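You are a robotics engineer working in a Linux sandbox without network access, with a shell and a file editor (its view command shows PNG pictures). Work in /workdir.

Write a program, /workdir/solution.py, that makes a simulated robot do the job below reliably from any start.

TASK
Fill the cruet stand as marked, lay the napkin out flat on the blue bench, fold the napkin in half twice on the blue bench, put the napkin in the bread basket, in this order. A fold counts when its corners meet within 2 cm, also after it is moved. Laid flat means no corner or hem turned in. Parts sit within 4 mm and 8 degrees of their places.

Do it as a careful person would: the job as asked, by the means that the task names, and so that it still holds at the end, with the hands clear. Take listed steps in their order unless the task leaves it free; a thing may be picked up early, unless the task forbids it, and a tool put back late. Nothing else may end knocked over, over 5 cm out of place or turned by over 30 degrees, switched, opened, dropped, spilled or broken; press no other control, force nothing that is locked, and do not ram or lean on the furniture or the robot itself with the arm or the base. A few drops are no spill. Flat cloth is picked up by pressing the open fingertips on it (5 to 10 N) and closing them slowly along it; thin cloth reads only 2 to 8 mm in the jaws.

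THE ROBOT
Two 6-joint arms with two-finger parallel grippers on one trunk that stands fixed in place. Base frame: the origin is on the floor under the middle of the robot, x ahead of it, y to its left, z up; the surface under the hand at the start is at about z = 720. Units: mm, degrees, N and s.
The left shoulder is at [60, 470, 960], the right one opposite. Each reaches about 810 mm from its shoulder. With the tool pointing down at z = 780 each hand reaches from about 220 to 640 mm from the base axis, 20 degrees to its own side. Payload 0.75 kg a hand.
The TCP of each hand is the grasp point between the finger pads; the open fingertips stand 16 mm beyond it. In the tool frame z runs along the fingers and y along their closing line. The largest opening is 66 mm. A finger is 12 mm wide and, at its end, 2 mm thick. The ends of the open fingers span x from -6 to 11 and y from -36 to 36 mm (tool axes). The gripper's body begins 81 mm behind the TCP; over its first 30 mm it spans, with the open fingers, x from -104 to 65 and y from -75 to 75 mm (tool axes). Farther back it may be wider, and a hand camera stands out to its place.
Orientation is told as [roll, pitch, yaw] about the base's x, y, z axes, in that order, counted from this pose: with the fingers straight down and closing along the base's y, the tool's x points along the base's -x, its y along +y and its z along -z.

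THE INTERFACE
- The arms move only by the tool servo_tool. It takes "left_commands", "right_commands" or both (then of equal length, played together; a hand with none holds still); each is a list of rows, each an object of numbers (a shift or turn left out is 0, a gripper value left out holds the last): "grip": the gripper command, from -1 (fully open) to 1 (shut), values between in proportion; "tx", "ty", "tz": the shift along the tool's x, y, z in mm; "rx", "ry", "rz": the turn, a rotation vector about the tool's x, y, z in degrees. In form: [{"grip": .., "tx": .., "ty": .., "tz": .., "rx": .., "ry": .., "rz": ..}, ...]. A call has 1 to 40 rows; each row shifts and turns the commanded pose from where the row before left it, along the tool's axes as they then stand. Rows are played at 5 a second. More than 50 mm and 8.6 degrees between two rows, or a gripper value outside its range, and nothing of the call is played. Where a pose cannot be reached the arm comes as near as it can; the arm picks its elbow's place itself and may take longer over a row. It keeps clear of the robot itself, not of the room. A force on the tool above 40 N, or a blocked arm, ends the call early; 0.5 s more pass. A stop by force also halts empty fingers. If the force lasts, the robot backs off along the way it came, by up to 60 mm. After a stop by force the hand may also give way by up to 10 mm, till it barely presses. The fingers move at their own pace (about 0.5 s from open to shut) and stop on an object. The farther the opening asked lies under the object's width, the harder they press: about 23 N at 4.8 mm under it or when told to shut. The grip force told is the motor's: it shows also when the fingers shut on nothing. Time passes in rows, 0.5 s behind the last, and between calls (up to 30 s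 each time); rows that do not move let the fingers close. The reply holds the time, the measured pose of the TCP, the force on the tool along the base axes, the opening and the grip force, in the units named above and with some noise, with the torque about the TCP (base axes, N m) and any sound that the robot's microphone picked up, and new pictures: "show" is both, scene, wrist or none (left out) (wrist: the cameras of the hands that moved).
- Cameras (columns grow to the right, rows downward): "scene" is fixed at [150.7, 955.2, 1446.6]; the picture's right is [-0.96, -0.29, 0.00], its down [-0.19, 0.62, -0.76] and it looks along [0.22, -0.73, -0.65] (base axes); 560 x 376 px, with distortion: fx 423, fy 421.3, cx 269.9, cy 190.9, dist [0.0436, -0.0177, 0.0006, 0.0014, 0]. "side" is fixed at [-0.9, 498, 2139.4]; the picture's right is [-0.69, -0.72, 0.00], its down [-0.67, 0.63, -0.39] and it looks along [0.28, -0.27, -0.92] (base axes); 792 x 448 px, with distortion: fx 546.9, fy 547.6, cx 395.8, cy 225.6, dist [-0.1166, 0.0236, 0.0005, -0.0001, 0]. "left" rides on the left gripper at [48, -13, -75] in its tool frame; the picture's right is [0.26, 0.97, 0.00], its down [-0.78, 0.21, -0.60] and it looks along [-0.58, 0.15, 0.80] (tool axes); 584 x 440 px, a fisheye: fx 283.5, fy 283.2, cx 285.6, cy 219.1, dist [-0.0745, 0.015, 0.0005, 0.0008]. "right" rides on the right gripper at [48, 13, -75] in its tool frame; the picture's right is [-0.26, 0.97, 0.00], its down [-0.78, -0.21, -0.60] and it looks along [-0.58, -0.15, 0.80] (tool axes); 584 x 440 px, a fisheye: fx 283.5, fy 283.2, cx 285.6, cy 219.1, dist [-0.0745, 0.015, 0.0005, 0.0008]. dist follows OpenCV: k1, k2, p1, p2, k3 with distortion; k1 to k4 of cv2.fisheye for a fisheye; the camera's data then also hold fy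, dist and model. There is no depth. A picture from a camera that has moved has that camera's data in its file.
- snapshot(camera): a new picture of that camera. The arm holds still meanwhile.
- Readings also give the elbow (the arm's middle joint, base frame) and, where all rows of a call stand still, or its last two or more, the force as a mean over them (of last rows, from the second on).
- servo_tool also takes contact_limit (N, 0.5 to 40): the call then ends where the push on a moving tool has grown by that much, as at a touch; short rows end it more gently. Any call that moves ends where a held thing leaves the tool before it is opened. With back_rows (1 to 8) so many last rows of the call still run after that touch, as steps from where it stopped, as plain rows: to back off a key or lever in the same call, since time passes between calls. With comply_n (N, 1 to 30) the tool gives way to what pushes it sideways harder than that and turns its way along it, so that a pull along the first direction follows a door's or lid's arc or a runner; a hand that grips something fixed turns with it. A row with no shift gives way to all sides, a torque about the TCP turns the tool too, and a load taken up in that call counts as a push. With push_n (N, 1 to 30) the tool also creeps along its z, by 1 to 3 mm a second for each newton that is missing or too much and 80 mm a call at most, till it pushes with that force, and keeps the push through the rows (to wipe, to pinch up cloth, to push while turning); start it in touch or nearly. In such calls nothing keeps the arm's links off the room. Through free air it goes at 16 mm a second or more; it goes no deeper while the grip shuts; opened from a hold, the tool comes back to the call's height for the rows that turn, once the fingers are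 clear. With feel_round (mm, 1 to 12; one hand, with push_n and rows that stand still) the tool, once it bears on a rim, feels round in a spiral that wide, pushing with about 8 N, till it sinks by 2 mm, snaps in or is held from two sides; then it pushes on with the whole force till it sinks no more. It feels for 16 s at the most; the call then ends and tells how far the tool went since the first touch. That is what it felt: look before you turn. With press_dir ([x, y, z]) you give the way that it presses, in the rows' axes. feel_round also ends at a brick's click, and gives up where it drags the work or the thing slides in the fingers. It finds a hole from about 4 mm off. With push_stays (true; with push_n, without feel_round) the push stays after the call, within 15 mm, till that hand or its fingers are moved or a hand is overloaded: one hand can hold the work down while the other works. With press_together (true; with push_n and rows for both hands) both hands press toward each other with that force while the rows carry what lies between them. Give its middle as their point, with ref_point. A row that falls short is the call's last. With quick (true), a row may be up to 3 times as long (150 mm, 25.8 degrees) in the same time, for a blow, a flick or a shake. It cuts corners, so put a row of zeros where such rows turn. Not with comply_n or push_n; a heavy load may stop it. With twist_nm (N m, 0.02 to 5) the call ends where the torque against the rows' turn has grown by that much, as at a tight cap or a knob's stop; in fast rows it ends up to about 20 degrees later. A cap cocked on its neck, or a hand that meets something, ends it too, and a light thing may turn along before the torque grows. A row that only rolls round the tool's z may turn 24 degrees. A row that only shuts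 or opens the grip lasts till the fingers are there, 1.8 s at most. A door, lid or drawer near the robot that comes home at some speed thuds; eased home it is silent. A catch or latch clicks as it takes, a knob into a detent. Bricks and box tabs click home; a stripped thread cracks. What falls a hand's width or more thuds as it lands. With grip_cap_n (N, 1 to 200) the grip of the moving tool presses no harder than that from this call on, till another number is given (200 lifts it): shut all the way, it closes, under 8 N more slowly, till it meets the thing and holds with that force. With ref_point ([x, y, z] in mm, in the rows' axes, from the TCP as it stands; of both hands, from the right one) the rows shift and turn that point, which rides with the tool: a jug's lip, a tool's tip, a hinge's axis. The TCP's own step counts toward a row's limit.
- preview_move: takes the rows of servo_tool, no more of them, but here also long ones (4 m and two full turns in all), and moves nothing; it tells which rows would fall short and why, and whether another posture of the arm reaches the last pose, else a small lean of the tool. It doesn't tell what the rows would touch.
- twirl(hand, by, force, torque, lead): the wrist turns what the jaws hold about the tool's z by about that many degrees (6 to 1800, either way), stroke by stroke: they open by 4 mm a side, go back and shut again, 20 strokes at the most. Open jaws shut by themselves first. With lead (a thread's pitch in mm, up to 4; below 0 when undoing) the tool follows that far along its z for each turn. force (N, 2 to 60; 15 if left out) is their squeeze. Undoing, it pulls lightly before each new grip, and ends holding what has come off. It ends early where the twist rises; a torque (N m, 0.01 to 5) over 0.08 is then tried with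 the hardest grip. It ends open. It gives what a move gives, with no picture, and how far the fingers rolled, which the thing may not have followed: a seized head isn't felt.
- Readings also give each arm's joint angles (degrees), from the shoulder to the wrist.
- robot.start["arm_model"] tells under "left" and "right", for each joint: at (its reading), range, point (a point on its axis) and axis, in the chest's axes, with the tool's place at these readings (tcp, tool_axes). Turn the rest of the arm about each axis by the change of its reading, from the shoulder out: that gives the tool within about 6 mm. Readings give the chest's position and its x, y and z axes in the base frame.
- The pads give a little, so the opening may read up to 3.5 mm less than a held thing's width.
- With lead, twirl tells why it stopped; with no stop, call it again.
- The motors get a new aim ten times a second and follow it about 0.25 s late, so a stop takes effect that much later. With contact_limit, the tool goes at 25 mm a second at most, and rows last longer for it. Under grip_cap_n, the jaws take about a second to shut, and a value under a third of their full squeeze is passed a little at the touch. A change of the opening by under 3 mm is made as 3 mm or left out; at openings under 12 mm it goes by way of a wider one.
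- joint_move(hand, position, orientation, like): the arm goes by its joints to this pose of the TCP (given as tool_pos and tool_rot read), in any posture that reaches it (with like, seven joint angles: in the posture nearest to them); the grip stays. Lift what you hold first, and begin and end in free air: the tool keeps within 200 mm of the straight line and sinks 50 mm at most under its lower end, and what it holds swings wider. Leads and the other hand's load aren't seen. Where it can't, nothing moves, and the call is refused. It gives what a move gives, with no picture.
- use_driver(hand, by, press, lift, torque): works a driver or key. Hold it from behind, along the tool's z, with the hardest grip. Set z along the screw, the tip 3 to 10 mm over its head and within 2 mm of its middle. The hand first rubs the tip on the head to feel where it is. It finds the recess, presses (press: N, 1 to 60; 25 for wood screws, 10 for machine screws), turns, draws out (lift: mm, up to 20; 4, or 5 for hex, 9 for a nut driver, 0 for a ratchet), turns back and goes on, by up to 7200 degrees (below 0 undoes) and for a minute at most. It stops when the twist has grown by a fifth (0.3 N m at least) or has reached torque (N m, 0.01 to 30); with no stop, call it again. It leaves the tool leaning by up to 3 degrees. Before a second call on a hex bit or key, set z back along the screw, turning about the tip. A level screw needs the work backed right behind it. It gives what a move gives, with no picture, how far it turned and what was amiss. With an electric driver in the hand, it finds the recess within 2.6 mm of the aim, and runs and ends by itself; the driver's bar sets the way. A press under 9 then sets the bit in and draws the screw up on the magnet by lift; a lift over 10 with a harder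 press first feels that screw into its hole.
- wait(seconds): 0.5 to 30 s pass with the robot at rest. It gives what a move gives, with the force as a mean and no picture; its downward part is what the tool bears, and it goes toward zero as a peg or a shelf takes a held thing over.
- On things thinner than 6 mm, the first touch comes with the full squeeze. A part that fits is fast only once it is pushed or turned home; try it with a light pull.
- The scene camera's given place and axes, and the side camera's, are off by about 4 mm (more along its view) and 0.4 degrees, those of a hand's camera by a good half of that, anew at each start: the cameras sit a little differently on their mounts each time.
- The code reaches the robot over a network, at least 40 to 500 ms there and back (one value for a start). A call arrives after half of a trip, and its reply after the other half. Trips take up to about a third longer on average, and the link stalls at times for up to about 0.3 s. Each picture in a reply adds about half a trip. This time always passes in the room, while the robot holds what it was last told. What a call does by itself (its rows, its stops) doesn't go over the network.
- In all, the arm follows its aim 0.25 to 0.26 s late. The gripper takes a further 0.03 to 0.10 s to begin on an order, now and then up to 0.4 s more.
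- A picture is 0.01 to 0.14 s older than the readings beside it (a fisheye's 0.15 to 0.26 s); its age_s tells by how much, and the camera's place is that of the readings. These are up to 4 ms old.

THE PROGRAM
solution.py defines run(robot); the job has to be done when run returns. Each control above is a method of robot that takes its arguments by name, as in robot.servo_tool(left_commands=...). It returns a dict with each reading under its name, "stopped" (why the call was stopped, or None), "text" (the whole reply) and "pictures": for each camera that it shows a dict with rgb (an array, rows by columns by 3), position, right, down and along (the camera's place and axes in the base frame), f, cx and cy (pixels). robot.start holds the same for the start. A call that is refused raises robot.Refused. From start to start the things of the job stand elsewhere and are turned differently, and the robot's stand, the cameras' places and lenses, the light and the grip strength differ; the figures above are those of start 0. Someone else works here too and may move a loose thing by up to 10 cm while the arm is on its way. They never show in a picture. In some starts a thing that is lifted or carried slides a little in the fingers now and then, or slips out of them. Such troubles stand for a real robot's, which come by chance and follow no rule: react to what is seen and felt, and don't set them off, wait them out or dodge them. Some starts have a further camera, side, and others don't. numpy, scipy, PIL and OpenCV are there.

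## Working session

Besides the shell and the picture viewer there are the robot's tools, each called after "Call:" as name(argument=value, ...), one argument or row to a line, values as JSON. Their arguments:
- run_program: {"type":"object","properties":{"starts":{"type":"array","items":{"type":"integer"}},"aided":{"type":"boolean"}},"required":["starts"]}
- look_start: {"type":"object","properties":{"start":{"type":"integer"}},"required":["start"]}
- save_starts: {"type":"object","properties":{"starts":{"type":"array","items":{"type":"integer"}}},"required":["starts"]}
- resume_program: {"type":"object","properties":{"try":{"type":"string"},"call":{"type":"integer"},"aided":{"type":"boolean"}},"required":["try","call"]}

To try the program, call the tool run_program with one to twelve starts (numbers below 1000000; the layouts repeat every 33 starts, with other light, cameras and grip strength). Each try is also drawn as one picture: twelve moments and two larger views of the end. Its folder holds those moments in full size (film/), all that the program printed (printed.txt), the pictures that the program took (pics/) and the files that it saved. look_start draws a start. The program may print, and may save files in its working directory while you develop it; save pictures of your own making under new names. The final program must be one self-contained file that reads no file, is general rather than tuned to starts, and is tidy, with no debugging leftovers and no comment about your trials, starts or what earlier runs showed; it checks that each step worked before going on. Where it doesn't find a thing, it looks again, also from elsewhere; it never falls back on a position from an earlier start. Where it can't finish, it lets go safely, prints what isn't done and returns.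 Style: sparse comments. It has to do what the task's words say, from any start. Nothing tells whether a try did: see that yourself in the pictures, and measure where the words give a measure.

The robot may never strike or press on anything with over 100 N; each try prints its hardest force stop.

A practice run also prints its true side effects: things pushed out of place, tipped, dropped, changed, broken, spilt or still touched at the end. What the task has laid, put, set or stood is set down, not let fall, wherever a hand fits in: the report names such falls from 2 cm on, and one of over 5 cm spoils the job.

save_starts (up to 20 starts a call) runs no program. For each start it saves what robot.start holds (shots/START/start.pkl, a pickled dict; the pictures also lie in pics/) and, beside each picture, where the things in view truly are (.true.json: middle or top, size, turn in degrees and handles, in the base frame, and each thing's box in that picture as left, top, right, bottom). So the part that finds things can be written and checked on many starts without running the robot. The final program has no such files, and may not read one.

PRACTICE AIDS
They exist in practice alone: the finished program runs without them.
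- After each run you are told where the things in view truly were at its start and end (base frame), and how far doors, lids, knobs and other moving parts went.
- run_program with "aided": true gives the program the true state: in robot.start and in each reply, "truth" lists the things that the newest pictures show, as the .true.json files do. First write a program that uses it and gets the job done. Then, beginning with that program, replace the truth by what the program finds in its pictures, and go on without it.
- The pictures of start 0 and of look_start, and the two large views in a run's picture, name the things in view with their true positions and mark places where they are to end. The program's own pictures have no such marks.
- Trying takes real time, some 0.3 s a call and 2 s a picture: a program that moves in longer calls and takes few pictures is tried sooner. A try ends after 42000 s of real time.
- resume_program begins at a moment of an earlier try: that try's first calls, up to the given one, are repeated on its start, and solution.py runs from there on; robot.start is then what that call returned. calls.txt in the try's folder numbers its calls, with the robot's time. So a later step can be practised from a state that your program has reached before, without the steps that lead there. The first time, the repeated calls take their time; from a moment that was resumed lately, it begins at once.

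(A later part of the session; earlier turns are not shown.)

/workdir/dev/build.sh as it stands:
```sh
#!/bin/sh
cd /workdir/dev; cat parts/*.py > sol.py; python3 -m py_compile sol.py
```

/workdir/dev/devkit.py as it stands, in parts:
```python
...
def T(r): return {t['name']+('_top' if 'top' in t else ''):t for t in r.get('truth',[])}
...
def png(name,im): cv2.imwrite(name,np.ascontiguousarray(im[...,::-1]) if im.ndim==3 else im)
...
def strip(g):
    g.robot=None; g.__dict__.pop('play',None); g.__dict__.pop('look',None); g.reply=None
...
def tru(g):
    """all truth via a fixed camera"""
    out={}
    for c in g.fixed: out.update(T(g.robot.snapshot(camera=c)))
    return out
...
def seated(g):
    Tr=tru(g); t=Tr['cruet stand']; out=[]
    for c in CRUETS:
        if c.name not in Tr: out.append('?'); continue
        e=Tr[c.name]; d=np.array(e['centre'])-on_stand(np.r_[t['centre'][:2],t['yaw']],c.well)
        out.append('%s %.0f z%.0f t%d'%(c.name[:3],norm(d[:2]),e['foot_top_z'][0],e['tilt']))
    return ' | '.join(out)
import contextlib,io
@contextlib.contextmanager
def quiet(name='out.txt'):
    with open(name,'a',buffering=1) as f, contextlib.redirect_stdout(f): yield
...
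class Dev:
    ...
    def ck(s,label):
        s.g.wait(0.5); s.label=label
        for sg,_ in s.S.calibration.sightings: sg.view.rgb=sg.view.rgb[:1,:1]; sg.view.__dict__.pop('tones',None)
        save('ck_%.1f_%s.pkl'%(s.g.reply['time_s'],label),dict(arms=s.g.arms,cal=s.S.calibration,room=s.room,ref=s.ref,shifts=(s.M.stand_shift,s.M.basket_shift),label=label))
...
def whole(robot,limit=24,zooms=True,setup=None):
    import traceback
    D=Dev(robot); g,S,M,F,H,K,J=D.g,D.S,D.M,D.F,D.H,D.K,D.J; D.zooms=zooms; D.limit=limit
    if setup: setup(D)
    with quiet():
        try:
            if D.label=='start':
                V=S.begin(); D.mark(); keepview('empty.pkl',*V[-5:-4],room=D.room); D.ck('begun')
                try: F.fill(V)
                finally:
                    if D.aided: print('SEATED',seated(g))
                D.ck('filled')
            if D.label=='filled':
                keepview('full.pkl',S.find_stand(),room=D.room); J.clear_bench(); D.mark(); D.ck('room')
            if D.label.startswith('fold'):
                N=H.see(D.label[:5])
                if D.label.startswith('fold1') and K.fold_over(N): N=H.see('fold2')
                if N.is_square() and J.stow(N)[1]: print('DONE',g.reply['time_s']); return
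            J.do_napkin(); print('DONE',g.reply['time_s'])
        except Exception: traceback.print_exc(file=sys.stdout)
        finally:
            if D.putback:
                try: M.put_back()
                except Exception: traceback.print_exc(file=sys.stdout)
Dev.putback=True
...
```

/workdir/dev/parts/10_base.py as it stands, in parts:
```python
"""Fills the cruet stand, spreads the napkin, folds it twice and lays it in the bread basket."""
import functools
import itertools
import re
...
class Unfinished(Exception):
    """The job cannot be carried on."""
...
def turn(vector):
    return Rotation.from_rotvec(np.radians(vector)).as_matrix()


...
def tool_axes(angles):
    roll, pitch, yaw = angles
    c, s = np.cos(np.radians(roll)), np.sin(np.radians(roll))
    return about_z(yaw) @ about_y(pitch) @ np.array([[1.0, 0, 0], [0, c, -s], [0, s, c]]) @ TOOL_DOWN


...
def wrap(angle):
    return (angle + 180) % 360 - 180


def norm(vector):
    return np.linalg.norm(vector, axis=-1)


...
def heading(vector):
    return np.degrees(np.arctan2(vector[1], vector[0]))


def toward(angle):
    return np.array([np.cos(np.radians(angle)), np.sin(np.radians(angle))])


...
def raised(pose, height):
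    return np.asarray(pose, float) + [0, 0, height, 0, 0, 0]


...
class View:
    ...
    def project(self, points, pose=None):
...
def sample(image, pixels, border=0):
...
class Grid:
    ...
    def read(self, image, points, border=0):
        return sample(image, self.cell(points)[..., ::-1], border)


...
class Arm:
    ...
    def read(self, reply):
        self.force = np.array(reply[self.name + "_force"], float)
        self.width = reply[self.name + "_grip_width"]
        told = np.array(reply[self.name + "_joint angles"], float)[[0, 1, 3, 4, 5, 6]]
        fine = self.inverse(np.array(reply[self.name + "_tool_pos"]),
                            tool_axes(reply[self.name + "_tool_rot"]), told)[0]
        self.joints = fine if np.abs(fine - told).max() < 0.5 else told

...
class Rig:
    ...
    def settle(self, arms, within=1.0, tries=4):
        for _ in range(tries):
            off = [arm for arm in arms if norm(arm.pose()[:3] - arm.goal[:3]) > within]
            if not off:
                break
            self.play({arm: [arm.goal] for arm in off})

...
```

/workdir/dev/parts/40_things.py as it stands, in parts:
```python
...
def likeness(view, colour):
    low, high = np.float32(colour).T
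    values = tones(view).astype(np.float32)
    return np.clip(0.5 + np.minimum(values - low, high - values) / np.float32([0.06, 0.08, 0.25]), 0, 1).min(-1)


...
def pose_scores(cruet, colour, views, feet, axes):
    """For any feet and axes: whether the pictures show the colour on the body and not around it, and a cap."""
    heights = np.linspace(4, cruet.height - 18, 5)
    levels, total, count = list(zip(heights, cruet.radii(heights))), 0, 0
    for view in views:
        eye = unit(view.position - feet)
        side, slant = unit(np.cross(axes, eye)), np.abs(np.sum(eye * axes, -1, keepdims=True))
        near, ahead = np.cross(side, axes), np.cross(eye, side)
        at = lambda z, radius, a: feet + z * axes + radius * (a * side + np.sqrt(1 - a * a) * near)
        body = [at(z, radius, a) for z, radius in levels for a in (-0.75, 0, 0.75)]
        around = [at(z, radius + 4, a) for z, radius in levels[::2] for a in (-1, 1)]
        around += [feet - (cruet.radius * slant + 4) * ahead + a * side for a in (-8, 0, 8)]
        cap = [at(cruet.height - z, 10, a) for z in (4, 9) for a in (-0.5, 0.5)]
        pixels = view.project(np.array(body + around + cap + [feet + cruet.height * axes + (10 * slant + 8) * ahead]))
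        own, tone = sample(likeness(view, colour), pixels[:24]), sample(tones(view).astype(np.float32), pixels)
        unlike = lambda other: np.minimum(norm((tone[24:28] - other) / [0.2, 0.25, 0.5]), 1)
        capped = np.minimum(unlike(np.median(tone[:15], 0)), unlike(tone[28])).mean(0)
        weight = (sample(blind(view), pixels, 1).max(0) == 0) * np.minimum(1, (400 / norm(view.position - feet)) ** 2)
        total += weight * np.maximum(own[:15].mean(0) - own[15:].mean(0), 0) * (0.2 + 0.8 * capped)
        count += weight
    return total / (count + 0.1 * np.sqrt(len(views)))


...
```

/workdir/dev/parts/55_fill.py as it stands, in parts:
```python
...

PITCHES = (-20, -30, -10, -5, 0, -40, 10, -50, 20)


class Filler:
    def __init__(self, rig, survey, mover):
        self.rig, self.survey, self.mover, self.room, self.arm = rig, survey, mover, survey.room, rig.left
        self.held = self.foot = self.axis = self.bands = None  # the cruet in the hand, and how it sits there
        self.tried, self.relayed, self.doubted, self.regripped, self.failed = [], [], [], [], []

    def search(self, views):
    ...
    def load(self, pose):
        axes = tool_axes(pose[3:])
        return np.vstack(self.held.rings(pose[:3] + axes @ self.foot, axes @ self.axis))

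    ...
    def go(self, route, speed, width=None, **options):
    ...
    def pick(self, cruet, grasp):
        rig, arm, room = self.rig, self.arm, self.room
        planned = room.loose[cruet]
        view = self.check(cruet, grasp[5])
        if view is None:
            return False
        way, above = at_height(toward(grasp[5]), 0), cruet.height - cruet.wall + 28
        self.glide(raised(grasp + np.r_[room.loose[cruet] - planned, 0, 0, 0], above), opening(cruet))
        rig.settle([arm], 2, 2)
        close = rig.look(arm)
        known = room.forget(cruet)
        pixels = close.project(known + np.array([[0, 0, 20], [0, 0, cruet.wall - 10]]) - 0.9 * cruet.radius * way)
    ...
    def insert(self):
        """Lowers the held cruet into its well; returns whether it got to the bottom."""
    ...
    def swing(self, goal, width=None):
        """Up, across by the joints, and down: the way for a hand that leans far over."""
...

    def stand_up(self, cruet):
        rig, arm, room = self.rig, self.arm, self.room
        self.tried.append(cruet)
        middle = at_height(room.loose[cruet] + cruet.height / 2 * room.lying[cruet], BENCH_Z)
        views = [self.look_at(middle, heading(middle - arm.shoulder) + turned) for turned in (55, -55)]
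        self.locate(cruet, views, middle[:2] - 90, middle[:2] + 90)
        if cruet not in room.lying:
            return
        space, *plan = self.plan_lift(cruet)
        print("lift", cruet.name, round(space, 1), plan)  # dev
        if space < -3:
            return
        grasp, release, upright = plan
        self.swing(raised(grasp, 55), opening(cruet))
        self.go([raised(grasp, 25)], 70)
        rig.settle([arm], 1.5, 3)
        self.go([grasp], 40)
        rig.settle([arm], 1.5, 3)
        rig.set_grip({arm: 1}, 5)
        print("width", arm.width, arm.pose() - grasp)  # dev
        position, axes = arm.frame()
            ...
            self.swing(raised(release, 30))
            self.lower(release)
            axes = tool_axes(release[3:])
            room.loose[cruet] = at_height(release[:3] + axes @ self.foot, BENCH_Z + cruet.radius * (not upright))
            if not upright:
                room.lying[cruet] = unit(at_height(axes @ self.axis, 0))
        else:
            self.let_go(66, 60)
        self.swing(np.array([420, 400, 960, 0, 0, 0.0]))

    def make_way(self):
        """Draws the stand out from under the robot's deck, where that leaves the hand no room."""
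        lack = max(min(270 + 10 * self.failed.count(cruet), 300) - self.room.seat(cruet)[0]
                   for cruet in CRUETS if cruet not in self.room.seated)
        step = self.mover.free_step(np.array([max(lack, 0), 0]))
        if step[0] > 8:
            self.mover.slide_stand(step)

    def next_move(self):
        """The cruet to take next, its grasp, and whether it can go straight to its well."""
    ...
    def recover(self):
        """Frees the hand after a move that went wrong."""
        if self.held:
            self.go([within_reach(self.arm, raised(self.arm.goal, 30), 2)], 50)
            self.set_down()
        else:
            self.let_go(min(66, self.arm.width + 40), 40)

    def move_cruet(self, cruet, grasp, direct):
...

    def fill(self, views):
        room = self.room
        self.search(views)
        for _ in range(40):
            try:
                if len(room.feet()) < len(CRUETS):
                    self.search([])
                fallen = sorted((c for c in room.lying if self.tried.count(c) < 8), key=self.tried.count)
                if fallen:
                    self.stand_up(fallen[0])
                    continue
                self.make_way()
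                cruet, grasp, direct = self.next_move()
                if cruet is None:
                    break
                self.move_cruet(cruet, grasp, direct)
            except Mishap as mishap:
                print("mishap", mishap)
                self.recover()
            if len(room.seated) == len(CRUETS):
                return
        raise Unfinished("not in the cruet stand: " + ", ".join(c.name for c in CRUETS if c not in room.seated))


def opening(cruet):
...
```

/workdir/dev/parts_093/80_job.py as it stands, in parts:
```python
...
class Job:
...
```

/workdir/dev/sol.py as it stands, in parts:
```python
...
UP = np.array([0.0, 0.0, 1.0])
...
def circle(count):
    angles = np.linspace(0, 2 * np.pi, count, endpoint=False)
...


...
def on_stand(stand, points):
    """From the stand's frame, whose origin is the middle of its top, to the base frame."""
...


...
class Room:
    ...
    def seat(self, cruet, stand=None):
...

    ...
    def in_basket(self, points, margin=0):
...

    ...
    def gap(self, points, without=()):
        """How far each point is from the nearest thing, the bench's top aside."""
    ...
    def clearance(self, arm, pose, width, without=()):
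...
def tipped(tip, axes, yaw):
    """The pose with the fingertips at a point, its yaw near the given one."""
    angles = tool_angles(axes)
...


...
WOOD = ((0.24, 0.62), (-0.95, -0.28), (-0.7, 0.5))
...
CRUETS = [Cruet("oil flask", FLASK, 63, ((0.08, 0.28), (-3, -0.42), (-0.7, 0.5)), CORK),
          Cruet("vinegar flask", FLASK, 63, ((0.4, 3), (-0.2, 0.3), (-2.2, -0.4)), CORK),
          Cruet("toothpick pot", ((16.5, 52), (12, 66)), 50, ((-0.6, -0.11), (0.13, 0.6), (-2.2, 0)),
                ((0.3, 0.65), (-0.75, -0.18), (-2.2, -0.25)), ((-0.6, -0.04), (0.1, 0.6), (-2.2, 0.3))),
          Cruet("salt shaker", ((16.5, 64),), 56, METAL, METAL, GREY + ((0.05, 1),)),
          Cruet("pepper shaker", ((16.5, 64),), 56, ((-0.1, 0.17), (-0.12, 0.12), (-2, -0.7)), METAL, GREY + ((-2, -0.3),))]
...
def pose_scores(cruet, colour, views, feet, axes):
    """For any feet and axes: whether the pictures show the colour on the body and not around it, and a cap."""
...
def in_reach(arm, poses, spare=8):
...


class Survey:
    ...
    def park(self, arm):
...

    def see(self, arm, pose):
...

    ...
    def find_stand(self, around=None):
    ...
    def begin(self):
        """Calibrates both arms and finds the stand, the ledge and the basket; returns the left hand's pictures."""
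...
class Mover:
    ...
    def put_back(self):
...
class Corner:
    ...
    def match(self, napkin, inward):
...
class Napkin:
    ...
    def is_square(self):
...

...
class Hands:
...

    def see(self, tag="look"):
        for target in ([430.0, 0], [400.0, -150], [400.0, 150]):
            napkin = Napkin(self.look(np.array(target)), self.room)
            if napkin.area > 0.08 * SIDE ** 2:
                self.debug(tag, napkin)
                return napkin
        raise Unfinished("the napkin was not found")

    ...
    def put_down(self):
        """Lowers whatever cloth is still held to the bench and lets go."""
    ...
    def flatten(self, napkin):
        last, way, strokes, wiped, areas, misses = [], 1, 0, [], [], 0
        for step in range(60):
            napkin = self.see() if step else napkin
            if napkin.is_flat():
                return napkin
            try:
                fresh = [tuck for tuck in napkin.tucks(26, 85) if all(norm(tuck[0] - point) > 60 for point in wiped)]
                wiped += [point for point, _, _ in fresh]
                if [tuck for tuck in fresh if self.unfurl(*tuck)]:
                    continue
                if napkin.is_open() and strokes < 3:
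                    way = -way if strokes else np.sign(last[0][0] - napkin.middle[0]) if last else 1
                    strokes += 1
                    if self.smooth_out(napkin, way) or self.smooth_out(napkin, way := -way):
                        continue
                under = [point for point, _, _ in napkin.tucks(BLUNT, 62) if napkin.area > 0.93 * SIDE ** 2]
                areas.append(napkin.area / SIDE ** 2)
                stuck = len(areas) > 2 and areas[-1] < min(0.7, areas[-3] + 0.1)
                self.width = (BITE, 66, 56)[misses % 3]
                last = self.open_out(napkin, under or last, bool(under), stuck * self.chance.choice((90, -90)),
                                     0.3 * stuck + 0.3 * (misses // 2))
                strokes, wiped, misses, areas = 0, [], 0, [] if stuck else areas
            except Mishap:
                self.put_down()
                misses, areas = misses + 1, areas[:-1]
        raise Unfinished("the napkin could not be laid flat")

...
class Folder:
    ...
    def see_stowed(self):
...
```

View /workdir/dev/o.png

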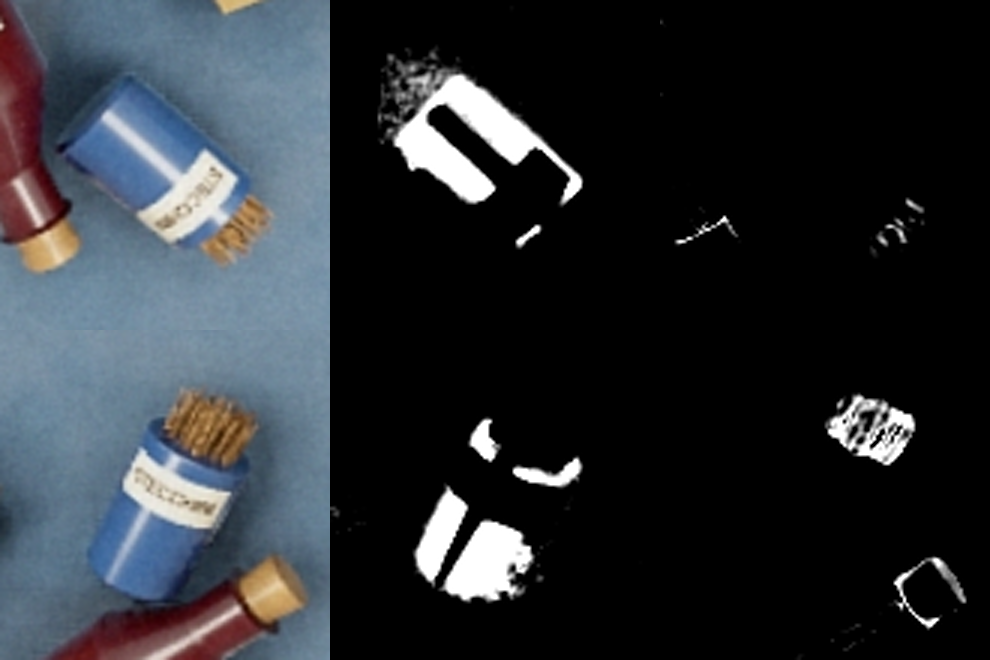

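```bash
cd /workdir/dev && python3 - <<'E'
p='parts/40_things.py'; s=open(p).read()
s=s.replace('''        unlike = lambda other: np.minimum(norm((tone[24:28] - other) / [0.2, 0.25, 0.5]), 1)
        capped = np.minimum(unlike(np.median(tone[:15], 0)), unlike(tone[28])).mean(0)
''','''        unlike = lambda other, scale: np.minimum(norm((tone[24:28] - other) / scale), 1)
        capped = np.minimum(unlike(np.median(tone[:15], 0), [0.2, 0.25, 0.5]), unlike(tone[28], [0.2, 0.25, 1.5]))
        capped = np.mean(capped * (0.5 + 0.5 * sample(likeness(view, cruet.top[:2] + ((-3, 3),)), pixels[24:28])), 0)
''')
open(p,'w').write(s)
E
sh build.sh; python3 i7.py; python3 i3.py | cut -c1-75
```

```text
24 oil -100 0.52/0.11 vin -113 0.50/0.05 too -168 0.28/0.20 sal  -26 0.78/0.31 pep  -30 0.74/0.32
25 oil  -89 0.72/0.06 vin  107 0.80/0.09 too  -82 0.67/0.22 sal  130 0.66/0.47 pep -159 0.87/0.33
19 oil  -98 0.88/0.06 vin   13 0.86/0.14 too  121 0.53/0.20 sal -118 0.67/0.38 pep   60 0.67/0.48
28 oil -102 0.88/0.07 vin  119 0.78/0.08 too  118 0.65/0.25 sal  -42 0.82/0.50 pep   -6 0.92/0.41
0.50/0.33
24 oil  90 far [-1.  0.] -101 0.63 up None near [ 0. -1.] -100 0.51 1.8s
24 vine 90 far [-3. -1.] -111 0.47 up None near [-0. -1.] -111 0.43 1.7s
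24 toot 0 far [-8. -2.] 11 0.38 up 0.39 near [ 7. -7.] -170 0.27 1.7s
24 salt 90 far [ 2. -1.] -24 0.81 up 0.04 near [ 0. -1.] -27 0.77 1.7s
24 pepp 90 far [ 2. -0.] -32 0.74 up 0.05 near [3. 1.] -30 0.75 1.7s
25 oil  90 far [-0.  0.] -89 0.56 up None near [ 0. -0.] -90 0.71 1.8s
25 vine 90 far [-1. -3.] 108 0.63 up None near [ 1. -1.] 107 0.77 1.7s
25 toot 90 far [-1. -2.] -79 0.53 up None near [0. 1.] -82 0.64 1.6s
25 salt 90 far [ 2. -2.] 129 0.65 up 0.18 near [ 2. -2.] 131 0.65 1.7s
25 pepp 90 far [1. 2.] -158 0.8 up None near [1. 2.] -159 0.86 1.7s
19 oil  90 far [-1.  1.] -100 0.82 up None near [-0.  1.] -99 0.88 1.8s
19 vine 90 far [-2.  0.] 12 0.65 up 0.27 near [-1.  0.] 13 0.86 1.5s
19 toot 90 far [1. 2.] 121 0.5 up 0.16 near [1. 2.] 122 0.52 1.5s
19 salt 90 far [1. 2.] -116 0.66 up 0.05 near [2. 2.] -119 0.67 1.6s
19 pepp 90 far [ 1. -2.] 60 0.58 up None near [ 1. -2.] 60 0.67 1.6s
28 oil  90 far [0. 1.] -102 0.85 up None near [-0. -0.] -102 0.88 1.8s
28 vine 90 far [ 1. -1.] 120 0.67 up None near [ 2. -1.] 120 0.76 1.7s
28 toot 90 far [-1.  4.] 119 0.6 up None near [ 0. -1.] 119 0.65 1.6s
28 salt 90 far [1. 0.] -44 0.8 up 0.09 near [1. 0.] -42 0.82 1.7s
28 pepp 90 far [0. 3.] -7 0.77 up 0.1 near [-1.  0.] -7 0.91 1.6s
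```

```bash
cd /workdir/dev && python3 - <<'E'
p='parts/55_fill.py'; s=open(p).read()
s=s.replace('''    def stand_up(self, cruet):
''','''    def roll(self, cruet):
        """Rolls a lying cruet toward the open bench, with the shut fingertips behind it or else on its top."""
        arm, room, radius, axis = self.arm, self.room, cruet.radius, self.room.lying[cruet]
        middle = room.loose[cruet] + cruet.wall / 2 * axis
        worth = lambda point: min(room.gap(point, (cruet,)), 50) - 0.15 * abs(norm(point - arm.shoulder) - 500)
        way = max(np.cross(UP, axis), np.cross(axis, UP), key=lambda way: worth(middle + 50 * way))
        radial = heading(middle - arm.shoulder)
        yaw = radial + wrap(2 * (heading(axis) - radial)) / 2
        for on_top, lean, flip in itertools.product((False, True), (0, 12, -12, 24, -24, 36, -36), (0, 180)):
            behind = radius / 2 if on_top else (radius + 11) / toward(lean)[0]
            tip = middle - behind * way + on_top * (radius - 7) * UP
            turned = radial + wrap(yaw + flip - radial)
            pose = tipped(tip, turn(lean * np.cross(UP, way)) @ tool_axes([0, 0, turned]), turned)
            end = pose + np.r_[(radius + 14 if on_top else 65) * way, 0, 0, 0]
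            route = [raised(pose, 55), pose, end, raised(end, 55)]
            if in_reach(arm, route, 4) and min(room.clearance(arm, pose, 2, (cruet,)) for pose in route) > 2:
                print("roll", cruet.name, on_top, lean, way)  # dev
                self.swing(route[0], 2)
                self.go([raised(pose, 30)], 70)
                self.rig.settle([arm], 1.5, 3)
                self.go(route[1:3], 25, pressing=True)
                self.go(route[3:], 70)
                room.loose[cruet] = room.loose[cruet] + (15 if on_top else 55) * way
                self.swing(NEUTRAL)
                return

    def stand_up(self, cruet):
''')
s=s.replace('''        if space < -3:
            return
''','''        if space < -2:
            self.roll(cruet)
            return
''')
s=s.replace("self.swing(np.array([420, 400, 960, 0, 0, 0.0]))","self.swing(NEUTRAL)")
s=s.replace("PITCHES = (-20, -30, -10, -5, 0, -40, 10, -50, 20)\n","PITCHES = (-20, -30, -10, -5, 0, -40, 10, -50, 20)\nNEUTRAL = np.array([420, 400, 960, 0, 0, 0.0])\n")
s=s.replace('''        self.tried, self.relayed, self.doubted, self.regripped, self.failed = [], [], [], [], []
''','''        self.tried, self.relayed, self.doubted, self.regripped, self.failed, self.righted = [], [], [], [], [], []
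''')
s=s.replace('''        rig, arm, room = self.rig, self.arm, self.room
        self.tried.append(cruet)
        middle''','''        rig, arm, room = self.rig, self.arm, self.room
        self.righted.append(cruet)
        middle''')
s=s.replace('''                fallen = sorted((c for c in room.lying if self.tried.count(c) < 8), key=self.tried.count)
                if fallen:
                    self.stand_up(fallen[0])
                    continue
                self.make_way()
                cruet, grasp, direct = self.next_move()
                if cruet is None:
                    break
                self.move_cruet(cruet, grasp, direct)
''','''                self.make_way()
                fallen = min(room.lying, key=self.righted.count, default=None)
                cruet, *plan = [None] if fallen and self.righted.count(fallen) < 2 else self.next_move()
                if cruet:
                    self.move_cruet(cruet, *plan)
                elif fallen and self.righted.count(fallen) < 10:
                    self.stand_up(fallen)
                else:
                    break
''')
s=s.replace("        for _ in range(40):\n            try:","        for _ in range(45):\n            try:")
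open(p,'w').write(s)
p='devkit.py'; s=open(p).read()
s=s.replace("    Tr=tru(g); t=Tr['cruet stand']; out=[]\n","    Tr={**T(g.robot.snapshot(camera='left')),**tru(g)}; t=Tr.get('cruet stand'); out=[]\n    if not t: return 'stand not in view'\n")
open(p,'w').write(s)
E
sh build.sh; cat > i8.py <<'E'
from devkit import *
for f in sorted(glob.glob('/workdir/runs/093_start*/full.pkl')):
    d=pickle.load(open(f,'rb')); v=d['views'][0]; room=d['room']; room.lying={}
    print(f[-18:-9],['%.2f'%pose_scores(c,c.body,[v],room.seat(c),UP) for c in CRUETS], open(f[:-8]+'out.txt').read().split('SEATED')[1].split('\n')[0])
ims=[]
for f in sorted(glob.glob('/workdir/runs/093_start*/full.pkl')):
    d=pickle.load(open(f,'rb')); v=d['views'][0]; room=d['room']; im=v.rgb.copy(); x,y=v.project(on_stand(room.stand,[0,0,30])).astype(int)
    im=cv2.resize(im,None,fx=2,fy=2,interpolation=cv2.INTER_CUBIC)
    for c in CRUETS:
        for p in v.project(room.seat(c)+c.height*UP+10*circle(12)): cv2.circle(im,tuple((2*p+.5).round().astype(int).tolist()),1,(0,255,0),-1)
    im=cv2.copyMakeBorder(im,200,200,200,200,0); ims.append(im[2*y:2*y+400,2*x:2*x+400])
png('o.png',np.hstack(ims))
E
python3 i8.py
```

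```text
3_start19 ['0.30', '0.12', '0.00', '0.11', '0.00']  oil 1 z728 t0 | vin 1 z728 t0 | too 1 z728 t0 | sal 18 z734 t71 | pep 1 z728 t0
3_start22 ['0.12', '0.08', '0.00', '0.00', '0.00']  oil 1 z728 t0 | vin 1 z728 t0 | too 1 z728 t0 | sal 1 z728 t0 | pep 1 z728 t0
3_start27 ['0.12', '0.03', '0.00', '0.00', '0.00']  oil 0 z728 t0 | vin 0 z728 t0 | too 1 z728 t0 | sal 1 z728 t0 | pep 1 z728 t0
```

View /workdir/dev/o.png

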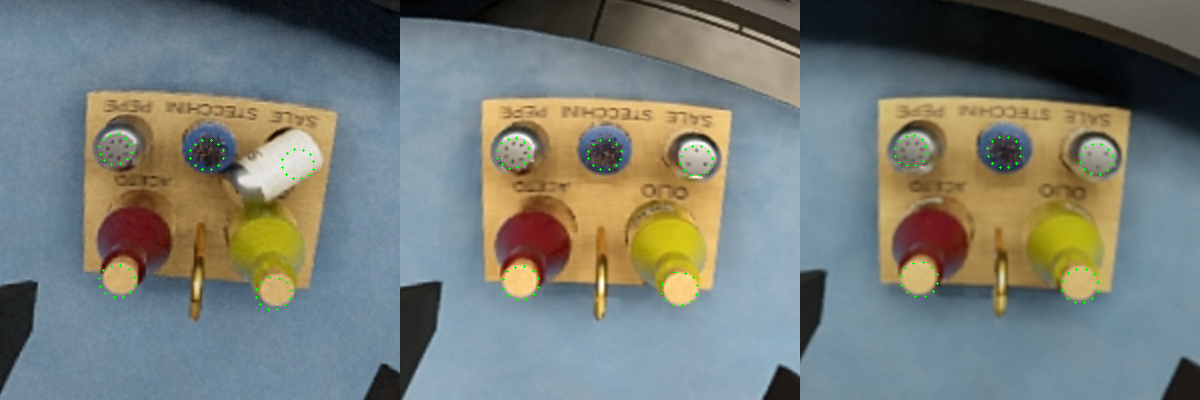

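```bash
cd /workdir/dev && python3 - <<'E'
p='parts/55_fill.py'; s=open(p).read()
s=s.replace('''    def fill(self, views):''','''    def inspect(self):
        """Strikes off the cruets whose wells are seen to be empty."""
        view, room = self.survey.find_stand(), self.room
        for cruet in CRUETS:
            shoulder = view.project(room.seat(cruet) + (cruet.wall - 10) * UP + 0.75 * cruet.radius * circle(24))
            wood = np.minimum(likeness(view, WOOD), 1 - likeness(view, cruet.lit))
            print("inspect", cruet.name, sample(wood, shoulder).mean().round(2))  # dev
            if sample(wood, shoulder).mean() > 0.85:
                room.seated.remove(cruet)

    def fill(self, views):''')
s=s.replace('''                else:
                    break
            except''','''                else:
                    break
                if len(room.seated) == len(CRUETS):
                    self.inspect()
            except''')
open(p,'w').write(s)
p='parts/80_job.py'; s=open(p).read()
s+='''
    def free_hands(self):
        if self.filler.held:
            self.filler.recover()
        self.hands.put_down()

    def attempt(self, step, *arguments):
        """Carries out a step, beginning it again after a mishap."""
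        for _ in range(3):
            try:
                return step(*arguments)
            except Mishap as mishap:
                trouble = mishap
                with contextlib.suppress(Mishap):
                    self.free_hands()
        raise Unfinished(trouble)

    def finish(self):
        self.mover.put_back()
        napkin = self.folder.see_stowed()
        self.survey.park(self.rig.right)
        if not (napkin.is_square() and self.survey.room.in_basket(napkin.outline)):
            raise Unfinished("the napkin does not look neatly folded in the basket")

    def give_up(self, troubles):
        for step in (self.free_hands, self.mover.put_back):
            with contextlib.suppress(*troubles):
                step()


def run(robot):
    job = Job(robot)
    steps = {"filling the cruet stand": lambda: job.filler.fill(job.survey.begin()),
             "making room on the bench": job.clear_bench,
             "spreading and folding the napkin and putting it in the basket": job.do_napkin,
             "putting the stand and the basket back": job.finish}
    troubles = (Unfinished, Mishap, robot.Refused, ValueError, IndexError, cv2.error)
    for index, step in enumerate(steps.values()):
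        try:
            job.attempt(step)
        except troubles as trouble:
            job.give_up(troubles)
            print("Stopped: %s. Not done: %s." % (trouble, "; ".join(list(steps)[index:])))  # keep
            return
    print("The cruet stand is filled and the folded napkin is in the bread basket.")  # keep
'''
s=s.replace('''    def attempt(self, step, *arguments):''','''    def attempt(self, step):''').replace("return step(*arguments)","return step()")
open(p,'w').write(s)
p='parts/10_base.py'; s=open(p).read()
s=s.replace("import functools\n","import contextlib\nimport functools\n",1)
open(p,'w').write(s)
E
cat > final.py <<'E'
"""parts -> /workdir/dev/final_solution.py (no prints, no hooks)"""
import re,glob,sys,ast
src=''.join(open(f).read() for f in sorted(glob.glob('/workdir/dev/parts/*.py'))); out=[]
for l in src.split('\n'):
    t=l.strip()
    if t.endswith('# keep'): out.append(l[:-len('  # keep')]); continue
    if t.endswith('# dev') or re.match(r'(print|self\.debug|self\.hands\.debug)\(',t): continue
    out.append(l)
s='\n'.join(out)
s=re.sub(r'\.see\("fold[12]"\)','.see()',s).replace('def see(self, tag="look")','def see(self)').replace('except Mishap as mishap:\n                self.','except Mishap:\n                self.')
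ast.parse(s); open('/workdir/dev/final_solution.py','w').write(s)
print(len(s.split('\n')),'lines; long:',[i+1 for i,l in enumerate(s.split('\n')) if len(l)>120][:60]); print([l.strip() for l in s.split('\n') if 'debug' in l or 'print(' in l])
E
sh build.sh; python3 final.py; python3 -m pyflakes final_solution.py 2>&1 | head; cat > i9.py <<'E'
from devkit import *
for f in sorted(glob.glob('/workdir/runs/093_start*/full.pkl')+glob.glob('/workdir/runs/093_start*/empty.pkl')):
    d=pickle.load(open(f,'rb')); view=d['views'][0]; room=d['room']; out=[]
    for cruet in CRUETS:
        shoulder = view.project(room.seat(cruet) + (cruet.wall - 10) * UP + 0.75 * cruet.radius * circle(24))
        wood = np.minimum(likeness(view, WOOD), 1 - likeness(view, cruet.lit)); out.append('%.2f'%sample(wood, shoulder).mean())
    print(f[-22:],*out)
E
python3 i9.py
```

```text
2776 lines; long: [866, 946, 1023, 1171, 1282, 1403, 1610, 1611, 1823, 1924, 2098, 2134, 2141, 2210, 2306, 2329, 2350, 2360, 2361, 2487, 2546, 2571, 2656]
['print("Stopped: %s. Not done: %s." % (trouble, "; ".join(list(steps)[index:])))', 'print("The cruet stand is filled and the folded napkin is in the bread basket.")']
python3.13: No module named pyflakes
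/093_start19/empty.pkl 1.00 1.00 0.95 0.98 0.98
s/093_start19/full.pkl 0.07 0.11 0.00 0.00 0.02
/093_start22/empty.pkl 0.96 1.00 0.99 0.88 0.98
s/093_start22/full.pkl 0.08 0.13 0.00 0.15 0.02
/093_start24/empty.pkl 0.83 0.85 1.00 0.88 0.96
/093_start25/empty.pkl 0.95 0.87 0.00 0.11 0.02
/093_start27/empty.pkl 1.00 1.00 0.74 0.79 0.85
s/093_start27/full.pkl 0.15 0.17 0.00 0.22 0.04
/093_start28/empty.pkl 1.00 1.00 0.99 1.00 0.88
```

```bash
cd /workdir/dev && sed -i 's/if sample(wood, shoulder).mean() > 0.85:/if sample(wood, shoulder).mean() > 0.65:/' parts/55_fill.py && python3 - <<'E'
p='devkit.py'; s=open(p).read()
s=s.replace("""            if D.putback:
                try: M.put_back()
""","""            if D.putback:
                try: J.finish(); print('FINISHED',g.reply['time_s'])
""")
s=s.replace("""            if D.label=='filled':""","""            if D.label=='begun': F.fill([]); print('SEATED',seated(g)); D.ck('filled')
            if D.label=='filled':""")
open(p,'w').write(s)
E
sh build.sh; cat > ../solution.py <<'E'
import sys; sys.path.insert(0,'/workdir/dev')
from devkit import *
def setup(D): D.says=('laid','lifted','under','narrow','clamped')
def run(robot): whole(robot,30,True,setup)
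E
```

```text
(no output)
```

Call:
run_program(
  starts=[24,25,28,29,31,32],
  aided=true,
)

```text
start 24: the program ran to its end; ended at 1486 s after 1015 calls; force stops 0; side effects: none; picture: runs/102_start24/film.png
truly, at the start (base frame, mm): cruet stand middle [310.0, 429.0, 798.0], turned -79.0 degrees; oil flask middle [583.0, 368.0, 783.0], turned -14.0 degrees; vinegar flask middle [528.0, 151.0, 783.0], turned 104.0 degrees; salt shaker middle [390.0, 596.0, 752.0], turned -174.0 degrees; pepper shaker middle [608.0, 289.0, 752.0], turned -12.0 degrees; toothpick pot middle [489.0, 459.0, 753.0], turned 44.0 degrees; napkin middle [383.0, 70.0, 743.0], its own corners [[336.0, 69.0, 721.0], [389.0, -36.0, 723.0], [382.0, 27.0, 774.0], [378.0, 215.0, 721.0]], 21% lying open; blue bench top [390.0, 110.0, 720.0], turned -90.0 degrees; bread basket top [305.0, -210.0, 726.0], turned -90.0 degrees; bread basket middle [305.0, -210.0, 735.0], turned -90.0 degrees
truly, at the end (base frame, mm): cruet stand middle [309.0, 429.0, 798.0], turned -79.0 degrees; oil flask middle [328.0, 477.0, 791.0], turned -42.0 degrees; vinegar flask middle [345.0, 391.0, 791.0], turned -157.0 degrees; salt shaker middle [263.0, 477.0, 760.0], turned 107.0 degrees; pepper shaker middle [284.0, 367.0, 760.0], turned 23.0 degrees; toothpick pot middle [273.0, 421.0, 761.0], turned 72.0 degrees; napkin middle [476.0, 17.0, 724.0], its own corners [[310.0, -78.0, 730.0], [594.0, -140.0, 721.0], [650.0, 168.0, 726.0], [322.0, 172.0, 722.0]], 83% lying open; blue bench top [390.0, 110.0, 720.0], turned -90.0 degrees; bread basket top [306.0, -210.0, 726.0], turned -90.0 degrees

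start 25: the program ran to its end; ended at 1839 s after 1343 calls; force stops 0; side effects: none; picture: runs/102_start25/film.png
truly, at the start (base frame, mm): cruet stand middle [235.0, 291.0, 798.0], turned -98.0 degrees; oil flask middle [522.0, 340.0, 783.0], turned -96.0 degrees; vinegar flask middle [394.0, 320.0, 783.0], turned 91.0 degrees; salt shaker middle [391.0, 450.0, 752.0], turned -144.0 degrees; pepper shaker middle [560.0, 130.0, 752.0], turned 76.0 degrees; toothpick pot middle [538.0, 219.0, 753.0], turned -83.0 degrees; napkin middle [336.0, -31.0, 740.0], its own corners [[283.0, 10.0, 721.0], [321.0, -122.0, 722.0], [381.0, -7.0, 741.0], [367.0, 107.0, 723.0]], 22% lying open; blue bench top [390.0, 10.0, 720.0], turned -90.0 degrees; bread basket top [305.0, -310.0, 726.0], turned -90.0 degrees; bread basket middle [305.0, -310.0, 735.0], turned -90.0 degrees
truly, at the end (base frame, mm): cruet stand middle [265.0, 297.0, 798.0], turned -97.0 degrees; oil flask middle [298.0, 337.0, 791.0], turned -138.0 degrees; vinegar flask middle [287.0, 252.0, 791.0], turned -117.0 degrees; salt shaker middle [238.0, 358.0, 760.0], turned 177.0 degrees; pepper shaker middle [222.0, 247.0, 760.0], turned 143.0 degrees; toothpick pot middle [229.0, 303.0, 761.0], turned -25.0 degrees; napkin middle [534.0, 17.0, 727.0], its own corners [[636.0, 147.0, 721.0], [424.0, 7.0, 749.0], [634.0, -172.0, 723.0], [607.0, 146.0, 739.0]], 50% lying open; blue bench top [390.0, 10.0, 720.0], turned -90.0 degrees; bread basket top [302.0, -307.0, 726.0], turned -90.0 degrees; bread basket middle [302.0, -307.0, 735.0], turned -90.0 degrees

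start 28: the program ran to its end; ended at 1696 s after 1141 calls; force stops 1, the hardest at 40 N; side effects: none; picture: runs/102_start28/film.png
truly, at the start (base frame, mm): cruet stand middle [354.0, 301.0, 798.0], turned -97.0 degrees; oil flask middle [558.0, 267.0, 783.0], turned -153.0 degrees; vinegar flask middle [645.0, 178.0, 783.0], turned 109.0 degrees; salt shaker middle [535.0, 351.0, 752.0], turned 8.0 degrees; pepper shaker middle [256.0, 459.0, 752.0], turned 34.0 degrees; toothpick pot middle [394.0, 464.0, 753.0], turned 126.0 degrees; napkin middle [430.0, 45.0, 741.0], its own corners [[373.0, 85.0, 721.0], [404.0, -48.0, 723.0], [408.0, 27.0, 777.0], [475.0, 161.0, 721.0]], 22% lying open; blue bench top [440.0, 60.0, 720.0], turned -90.0 degrees; bread basket top [355.0, -260.0, 726.0], turned -90.0 degrees; bread basket middle [355.0, -260.0, 735.0], turned -90.0 degrees
truly, at the end (base frame, mm): cruet stand middle [271.0, 343.0, 798.0], turned -97.0 degrees; oil flask middle [304.0, 383.0, 791.0], turned 170.0 degrees; vinegar flask middle [293.0, 296.0, 791.0], turned 180.0 degrees; salt shaker middle [242.0, 404.0, 760.0], turned -78.0 degrees; pepper shaker middle [230.0, 291.0, 760.0], turned 113.0 degrees; toothpick pot middle [236.0, 347.0, 761.0], turned -43.0 degrees; napkin middle [433.0, 21.0, 723.0], its own corners [[559.0, 180.0, 721.0], [598.0, -133.0, 721.0], [271.0, -127.0, 726.0], [266.0, 169.0, 733.0]], 92% lying open; blue bench top [440.0, 60.0, 720.0], turned -90.0 degrees; bread basket top [355.0, -259.0, 726.0], turned -90.0 degrees; bread basket middle [355.0, -259.0, 735.0], turned -90.0 degrees

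start 29: the program ran to its end; ended at 2074 s after 1261 calls; force stops 0; side effects: none; picture: runs/102_start29/film.png
truly, at the start (base frame, mm): cruet stand middle [267.0, 384.0, 798.0], turned -93.0 degrees; oil flask middle [421.0, 533.0, 783.0], turned 125.0 degrees; vinegar flask middle [604.0, 217.0, 783.0], turned 20.0 degrees; salt shaker middle [550.0, 130.0, 752.0], turned -80.0 degrees; pepper shaker middle [425.0, 381.0, 752.0], turned -65.0 degrees; toothpick pot middle [430.0, 449.0, 753.0], turned -168.0 degrees; napkin middle [358.0, 32.0, 741.0], its own corners [[304.0, 56.0, 721.0], [350.0, -72.0, 723.0], [346.0, 103.0, 761.0], [340.0, 157.0, 721.0]], 17% lying open; blue bench top [440.0, 60.0, 720.0], turned -90.0 degrees; bread basket top [355.0, -260.0, 726.0], turned -90.0 degrees; bread basket middle [355.0, -260.0, 735.0], turned -90.0 degrees
truly, at the end (base frame, mm): cruet stand middle [301.0, 385.0, 798.0], turned -92.0 degrees; oil flask middle [330.0, 427.0, 791.0], turned 96.0 degrees; vinegar flask middle [328.0, 340.0, 791.0], turned 90.0 degrees; salt shaker middle [266.0, 442.0, 760.0], turned -102.0 degrees; pepper shaker middle [262.0, 330.0, 760.0], turned 65.0 degrees; toothpick pot middle [264.0, 387.0, 761.0], turned -47.0 degrees; napkin middle [363.0, -264.0, 730.0], its own corners [[445.0, -336.0, 730.0], [450.0, -337.0, 727.0], [447.0, -336.0, 739.0], [454.0, -318.0, 727.0]], 25% lying open; blue bench top [440.0, 60.0, 720.0], turned -90.0 degrees; bread basket top [358.0, -257.0, 726.0], turned -89.0 degrees; bread basket middle [358.0, -257.0, 735.0], turned -89.0 degrees

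start 31: the program ran to its end; ended at 2195 s after 1207 calls; force stops 0; side effects: none; picture: runs/102_start31/film.png
truly, at the start (base frame, mm): cruet stand middle [310.0, 374.0, 798.0], turned -89.0 degrees; oil flask middle [409.0, 557.0, 783.0], turned 15.0 degrees; vinegar flask middle [569.0, 307.0, 783.0], turned 162.0 degrees; salt shaker middle [537.0, 422.0, 752.0], turned -39.0 degrees; pepper shaker middle [459.0, 442.0, 752.0], turned 22.0 degrees; toothpick pot middle [347.0, 222.0, 753.0], turned 168.0 degrees; napkin middle [341.0, 54.0, 742.0], its own corners [[297.0, 46.0, 728.0], [354.0, -44.0, 722.0], [322.0, 43.0, 776.0], [311.0, 186.0, 721.0]], 19% lying open; blue bench top [440.0, 60.0, 720.0], turned -90.0 degrees; bread basket top [355.0, -260.0, 726.0], turned -90.0 degrees; bread basket middle [355.0, -260.0, 735.0], turned -90.0 degrees
truly, at the end (base frame, mm): cruet stand middle [309.0, 375.0, 798.0], turned -89.0 degrees; oil flask middle [334.0, 419.0, 791.0], turned -30.0 degrees; vinegar flask middle [337.0, 332.0, 791.0], turned -126.0 degrees; salt shaker middle [270.0, 430.0, 760.0], turned -83.0 degrees; pepper shaker middle [273.0, 319.0, 760.0], turned 42.0 degrees; toothpick pot middle [271.0, 375.0, 761.0], turned -117.0 degrees; napkin middle [316.0, 0.0, 726.0], its own corners [[347.0, -133.0, 721.0], [404.0, -134.0, 721.0], [391.0, 176.0, 721.0], [393.0, 124.0, 740.0]], 46% lying open; blue bench top [440.0, 60.0, 720.0], turned -90.0 degrees; bread basket top [360.0, -259.0, 726.0], turned -90.0 degrees; bread basket middle [360.0, -259.0, 735.0], turned -90.0 degrees

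start 32: the program ran to its end; ended at 2030 s after 1284 calls; force stops 0; side effects: none; picture: runs/102_start32/film.png
truly, at the start (base frame, mm): cruet stand middle [288.0, 313.0, 798.0], turned -63.0 degrees; oil flask middle [637.0, 173.0, 783.0], turned 20.0 degrees; vinegar flask middle [493.0, 337.0, 783.0], turned -116.0 degrees; salt shaker middle [572.0, 371.0, 752.0], turned 46.0 degrees; pepper shaker middle [564.0, 129.0, 752.0], turned -49.0 degrees; toothpick pot middle [437.0, 190.0, 753.0], turned 98.0 degrees; napkin middle [385.0, -78.0, 738.0], its own corners [[332.0, -75.0, 724.0], [387.0, -173.0, 722.0], [378.0, -113.0, 777.0], [348.0, 42.0, 721.0]], 17% lying open; blue bench top [440.0, -40.0, 720.0], turned -90.0 degrees; bread basket top [355.0, -360.0, 726.0], turned -90.0 degrees; bread basket middle [355.0, -360.0, 735.0], turned -90.0 degrees
truly, at the end (base frame, mm): cruet stand middle [320.0, 315.0, 798.0], turned -63.0 degrees; oil flask middle [325.0, 366.0, 791.0], turned -4.0 degrees; vinegar flask middle [363.0, 289.0, 791.0], turned -20.0 degrees; salt shaker middle [261.0, 349.0, 760.0], turned 78.0 degrees; pepper shaker middle [312.0, 249.0, 760.0], turned 55.0 degrees; toothpick pot middle [286.0, 299.0, 761.0], turned 139.0 degrees; napkin middle [391.0, 2.0, 722.0], its own corners [[566.0, 155.0, 724.0], [247.0, 165.0, 724.0], [228.0, -154.0, 721.0], [521.0, -161.0, 724.0]], 92% lying open; blue bench top [440.0, -40.0, 720.0], turned -90.0 degrees; bread basket top [353.0, -361.0, 726.0], turned -90.0 degrees; bread basket middle [353.0, -361.0, 735.0], turned -90.0 degrees
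```

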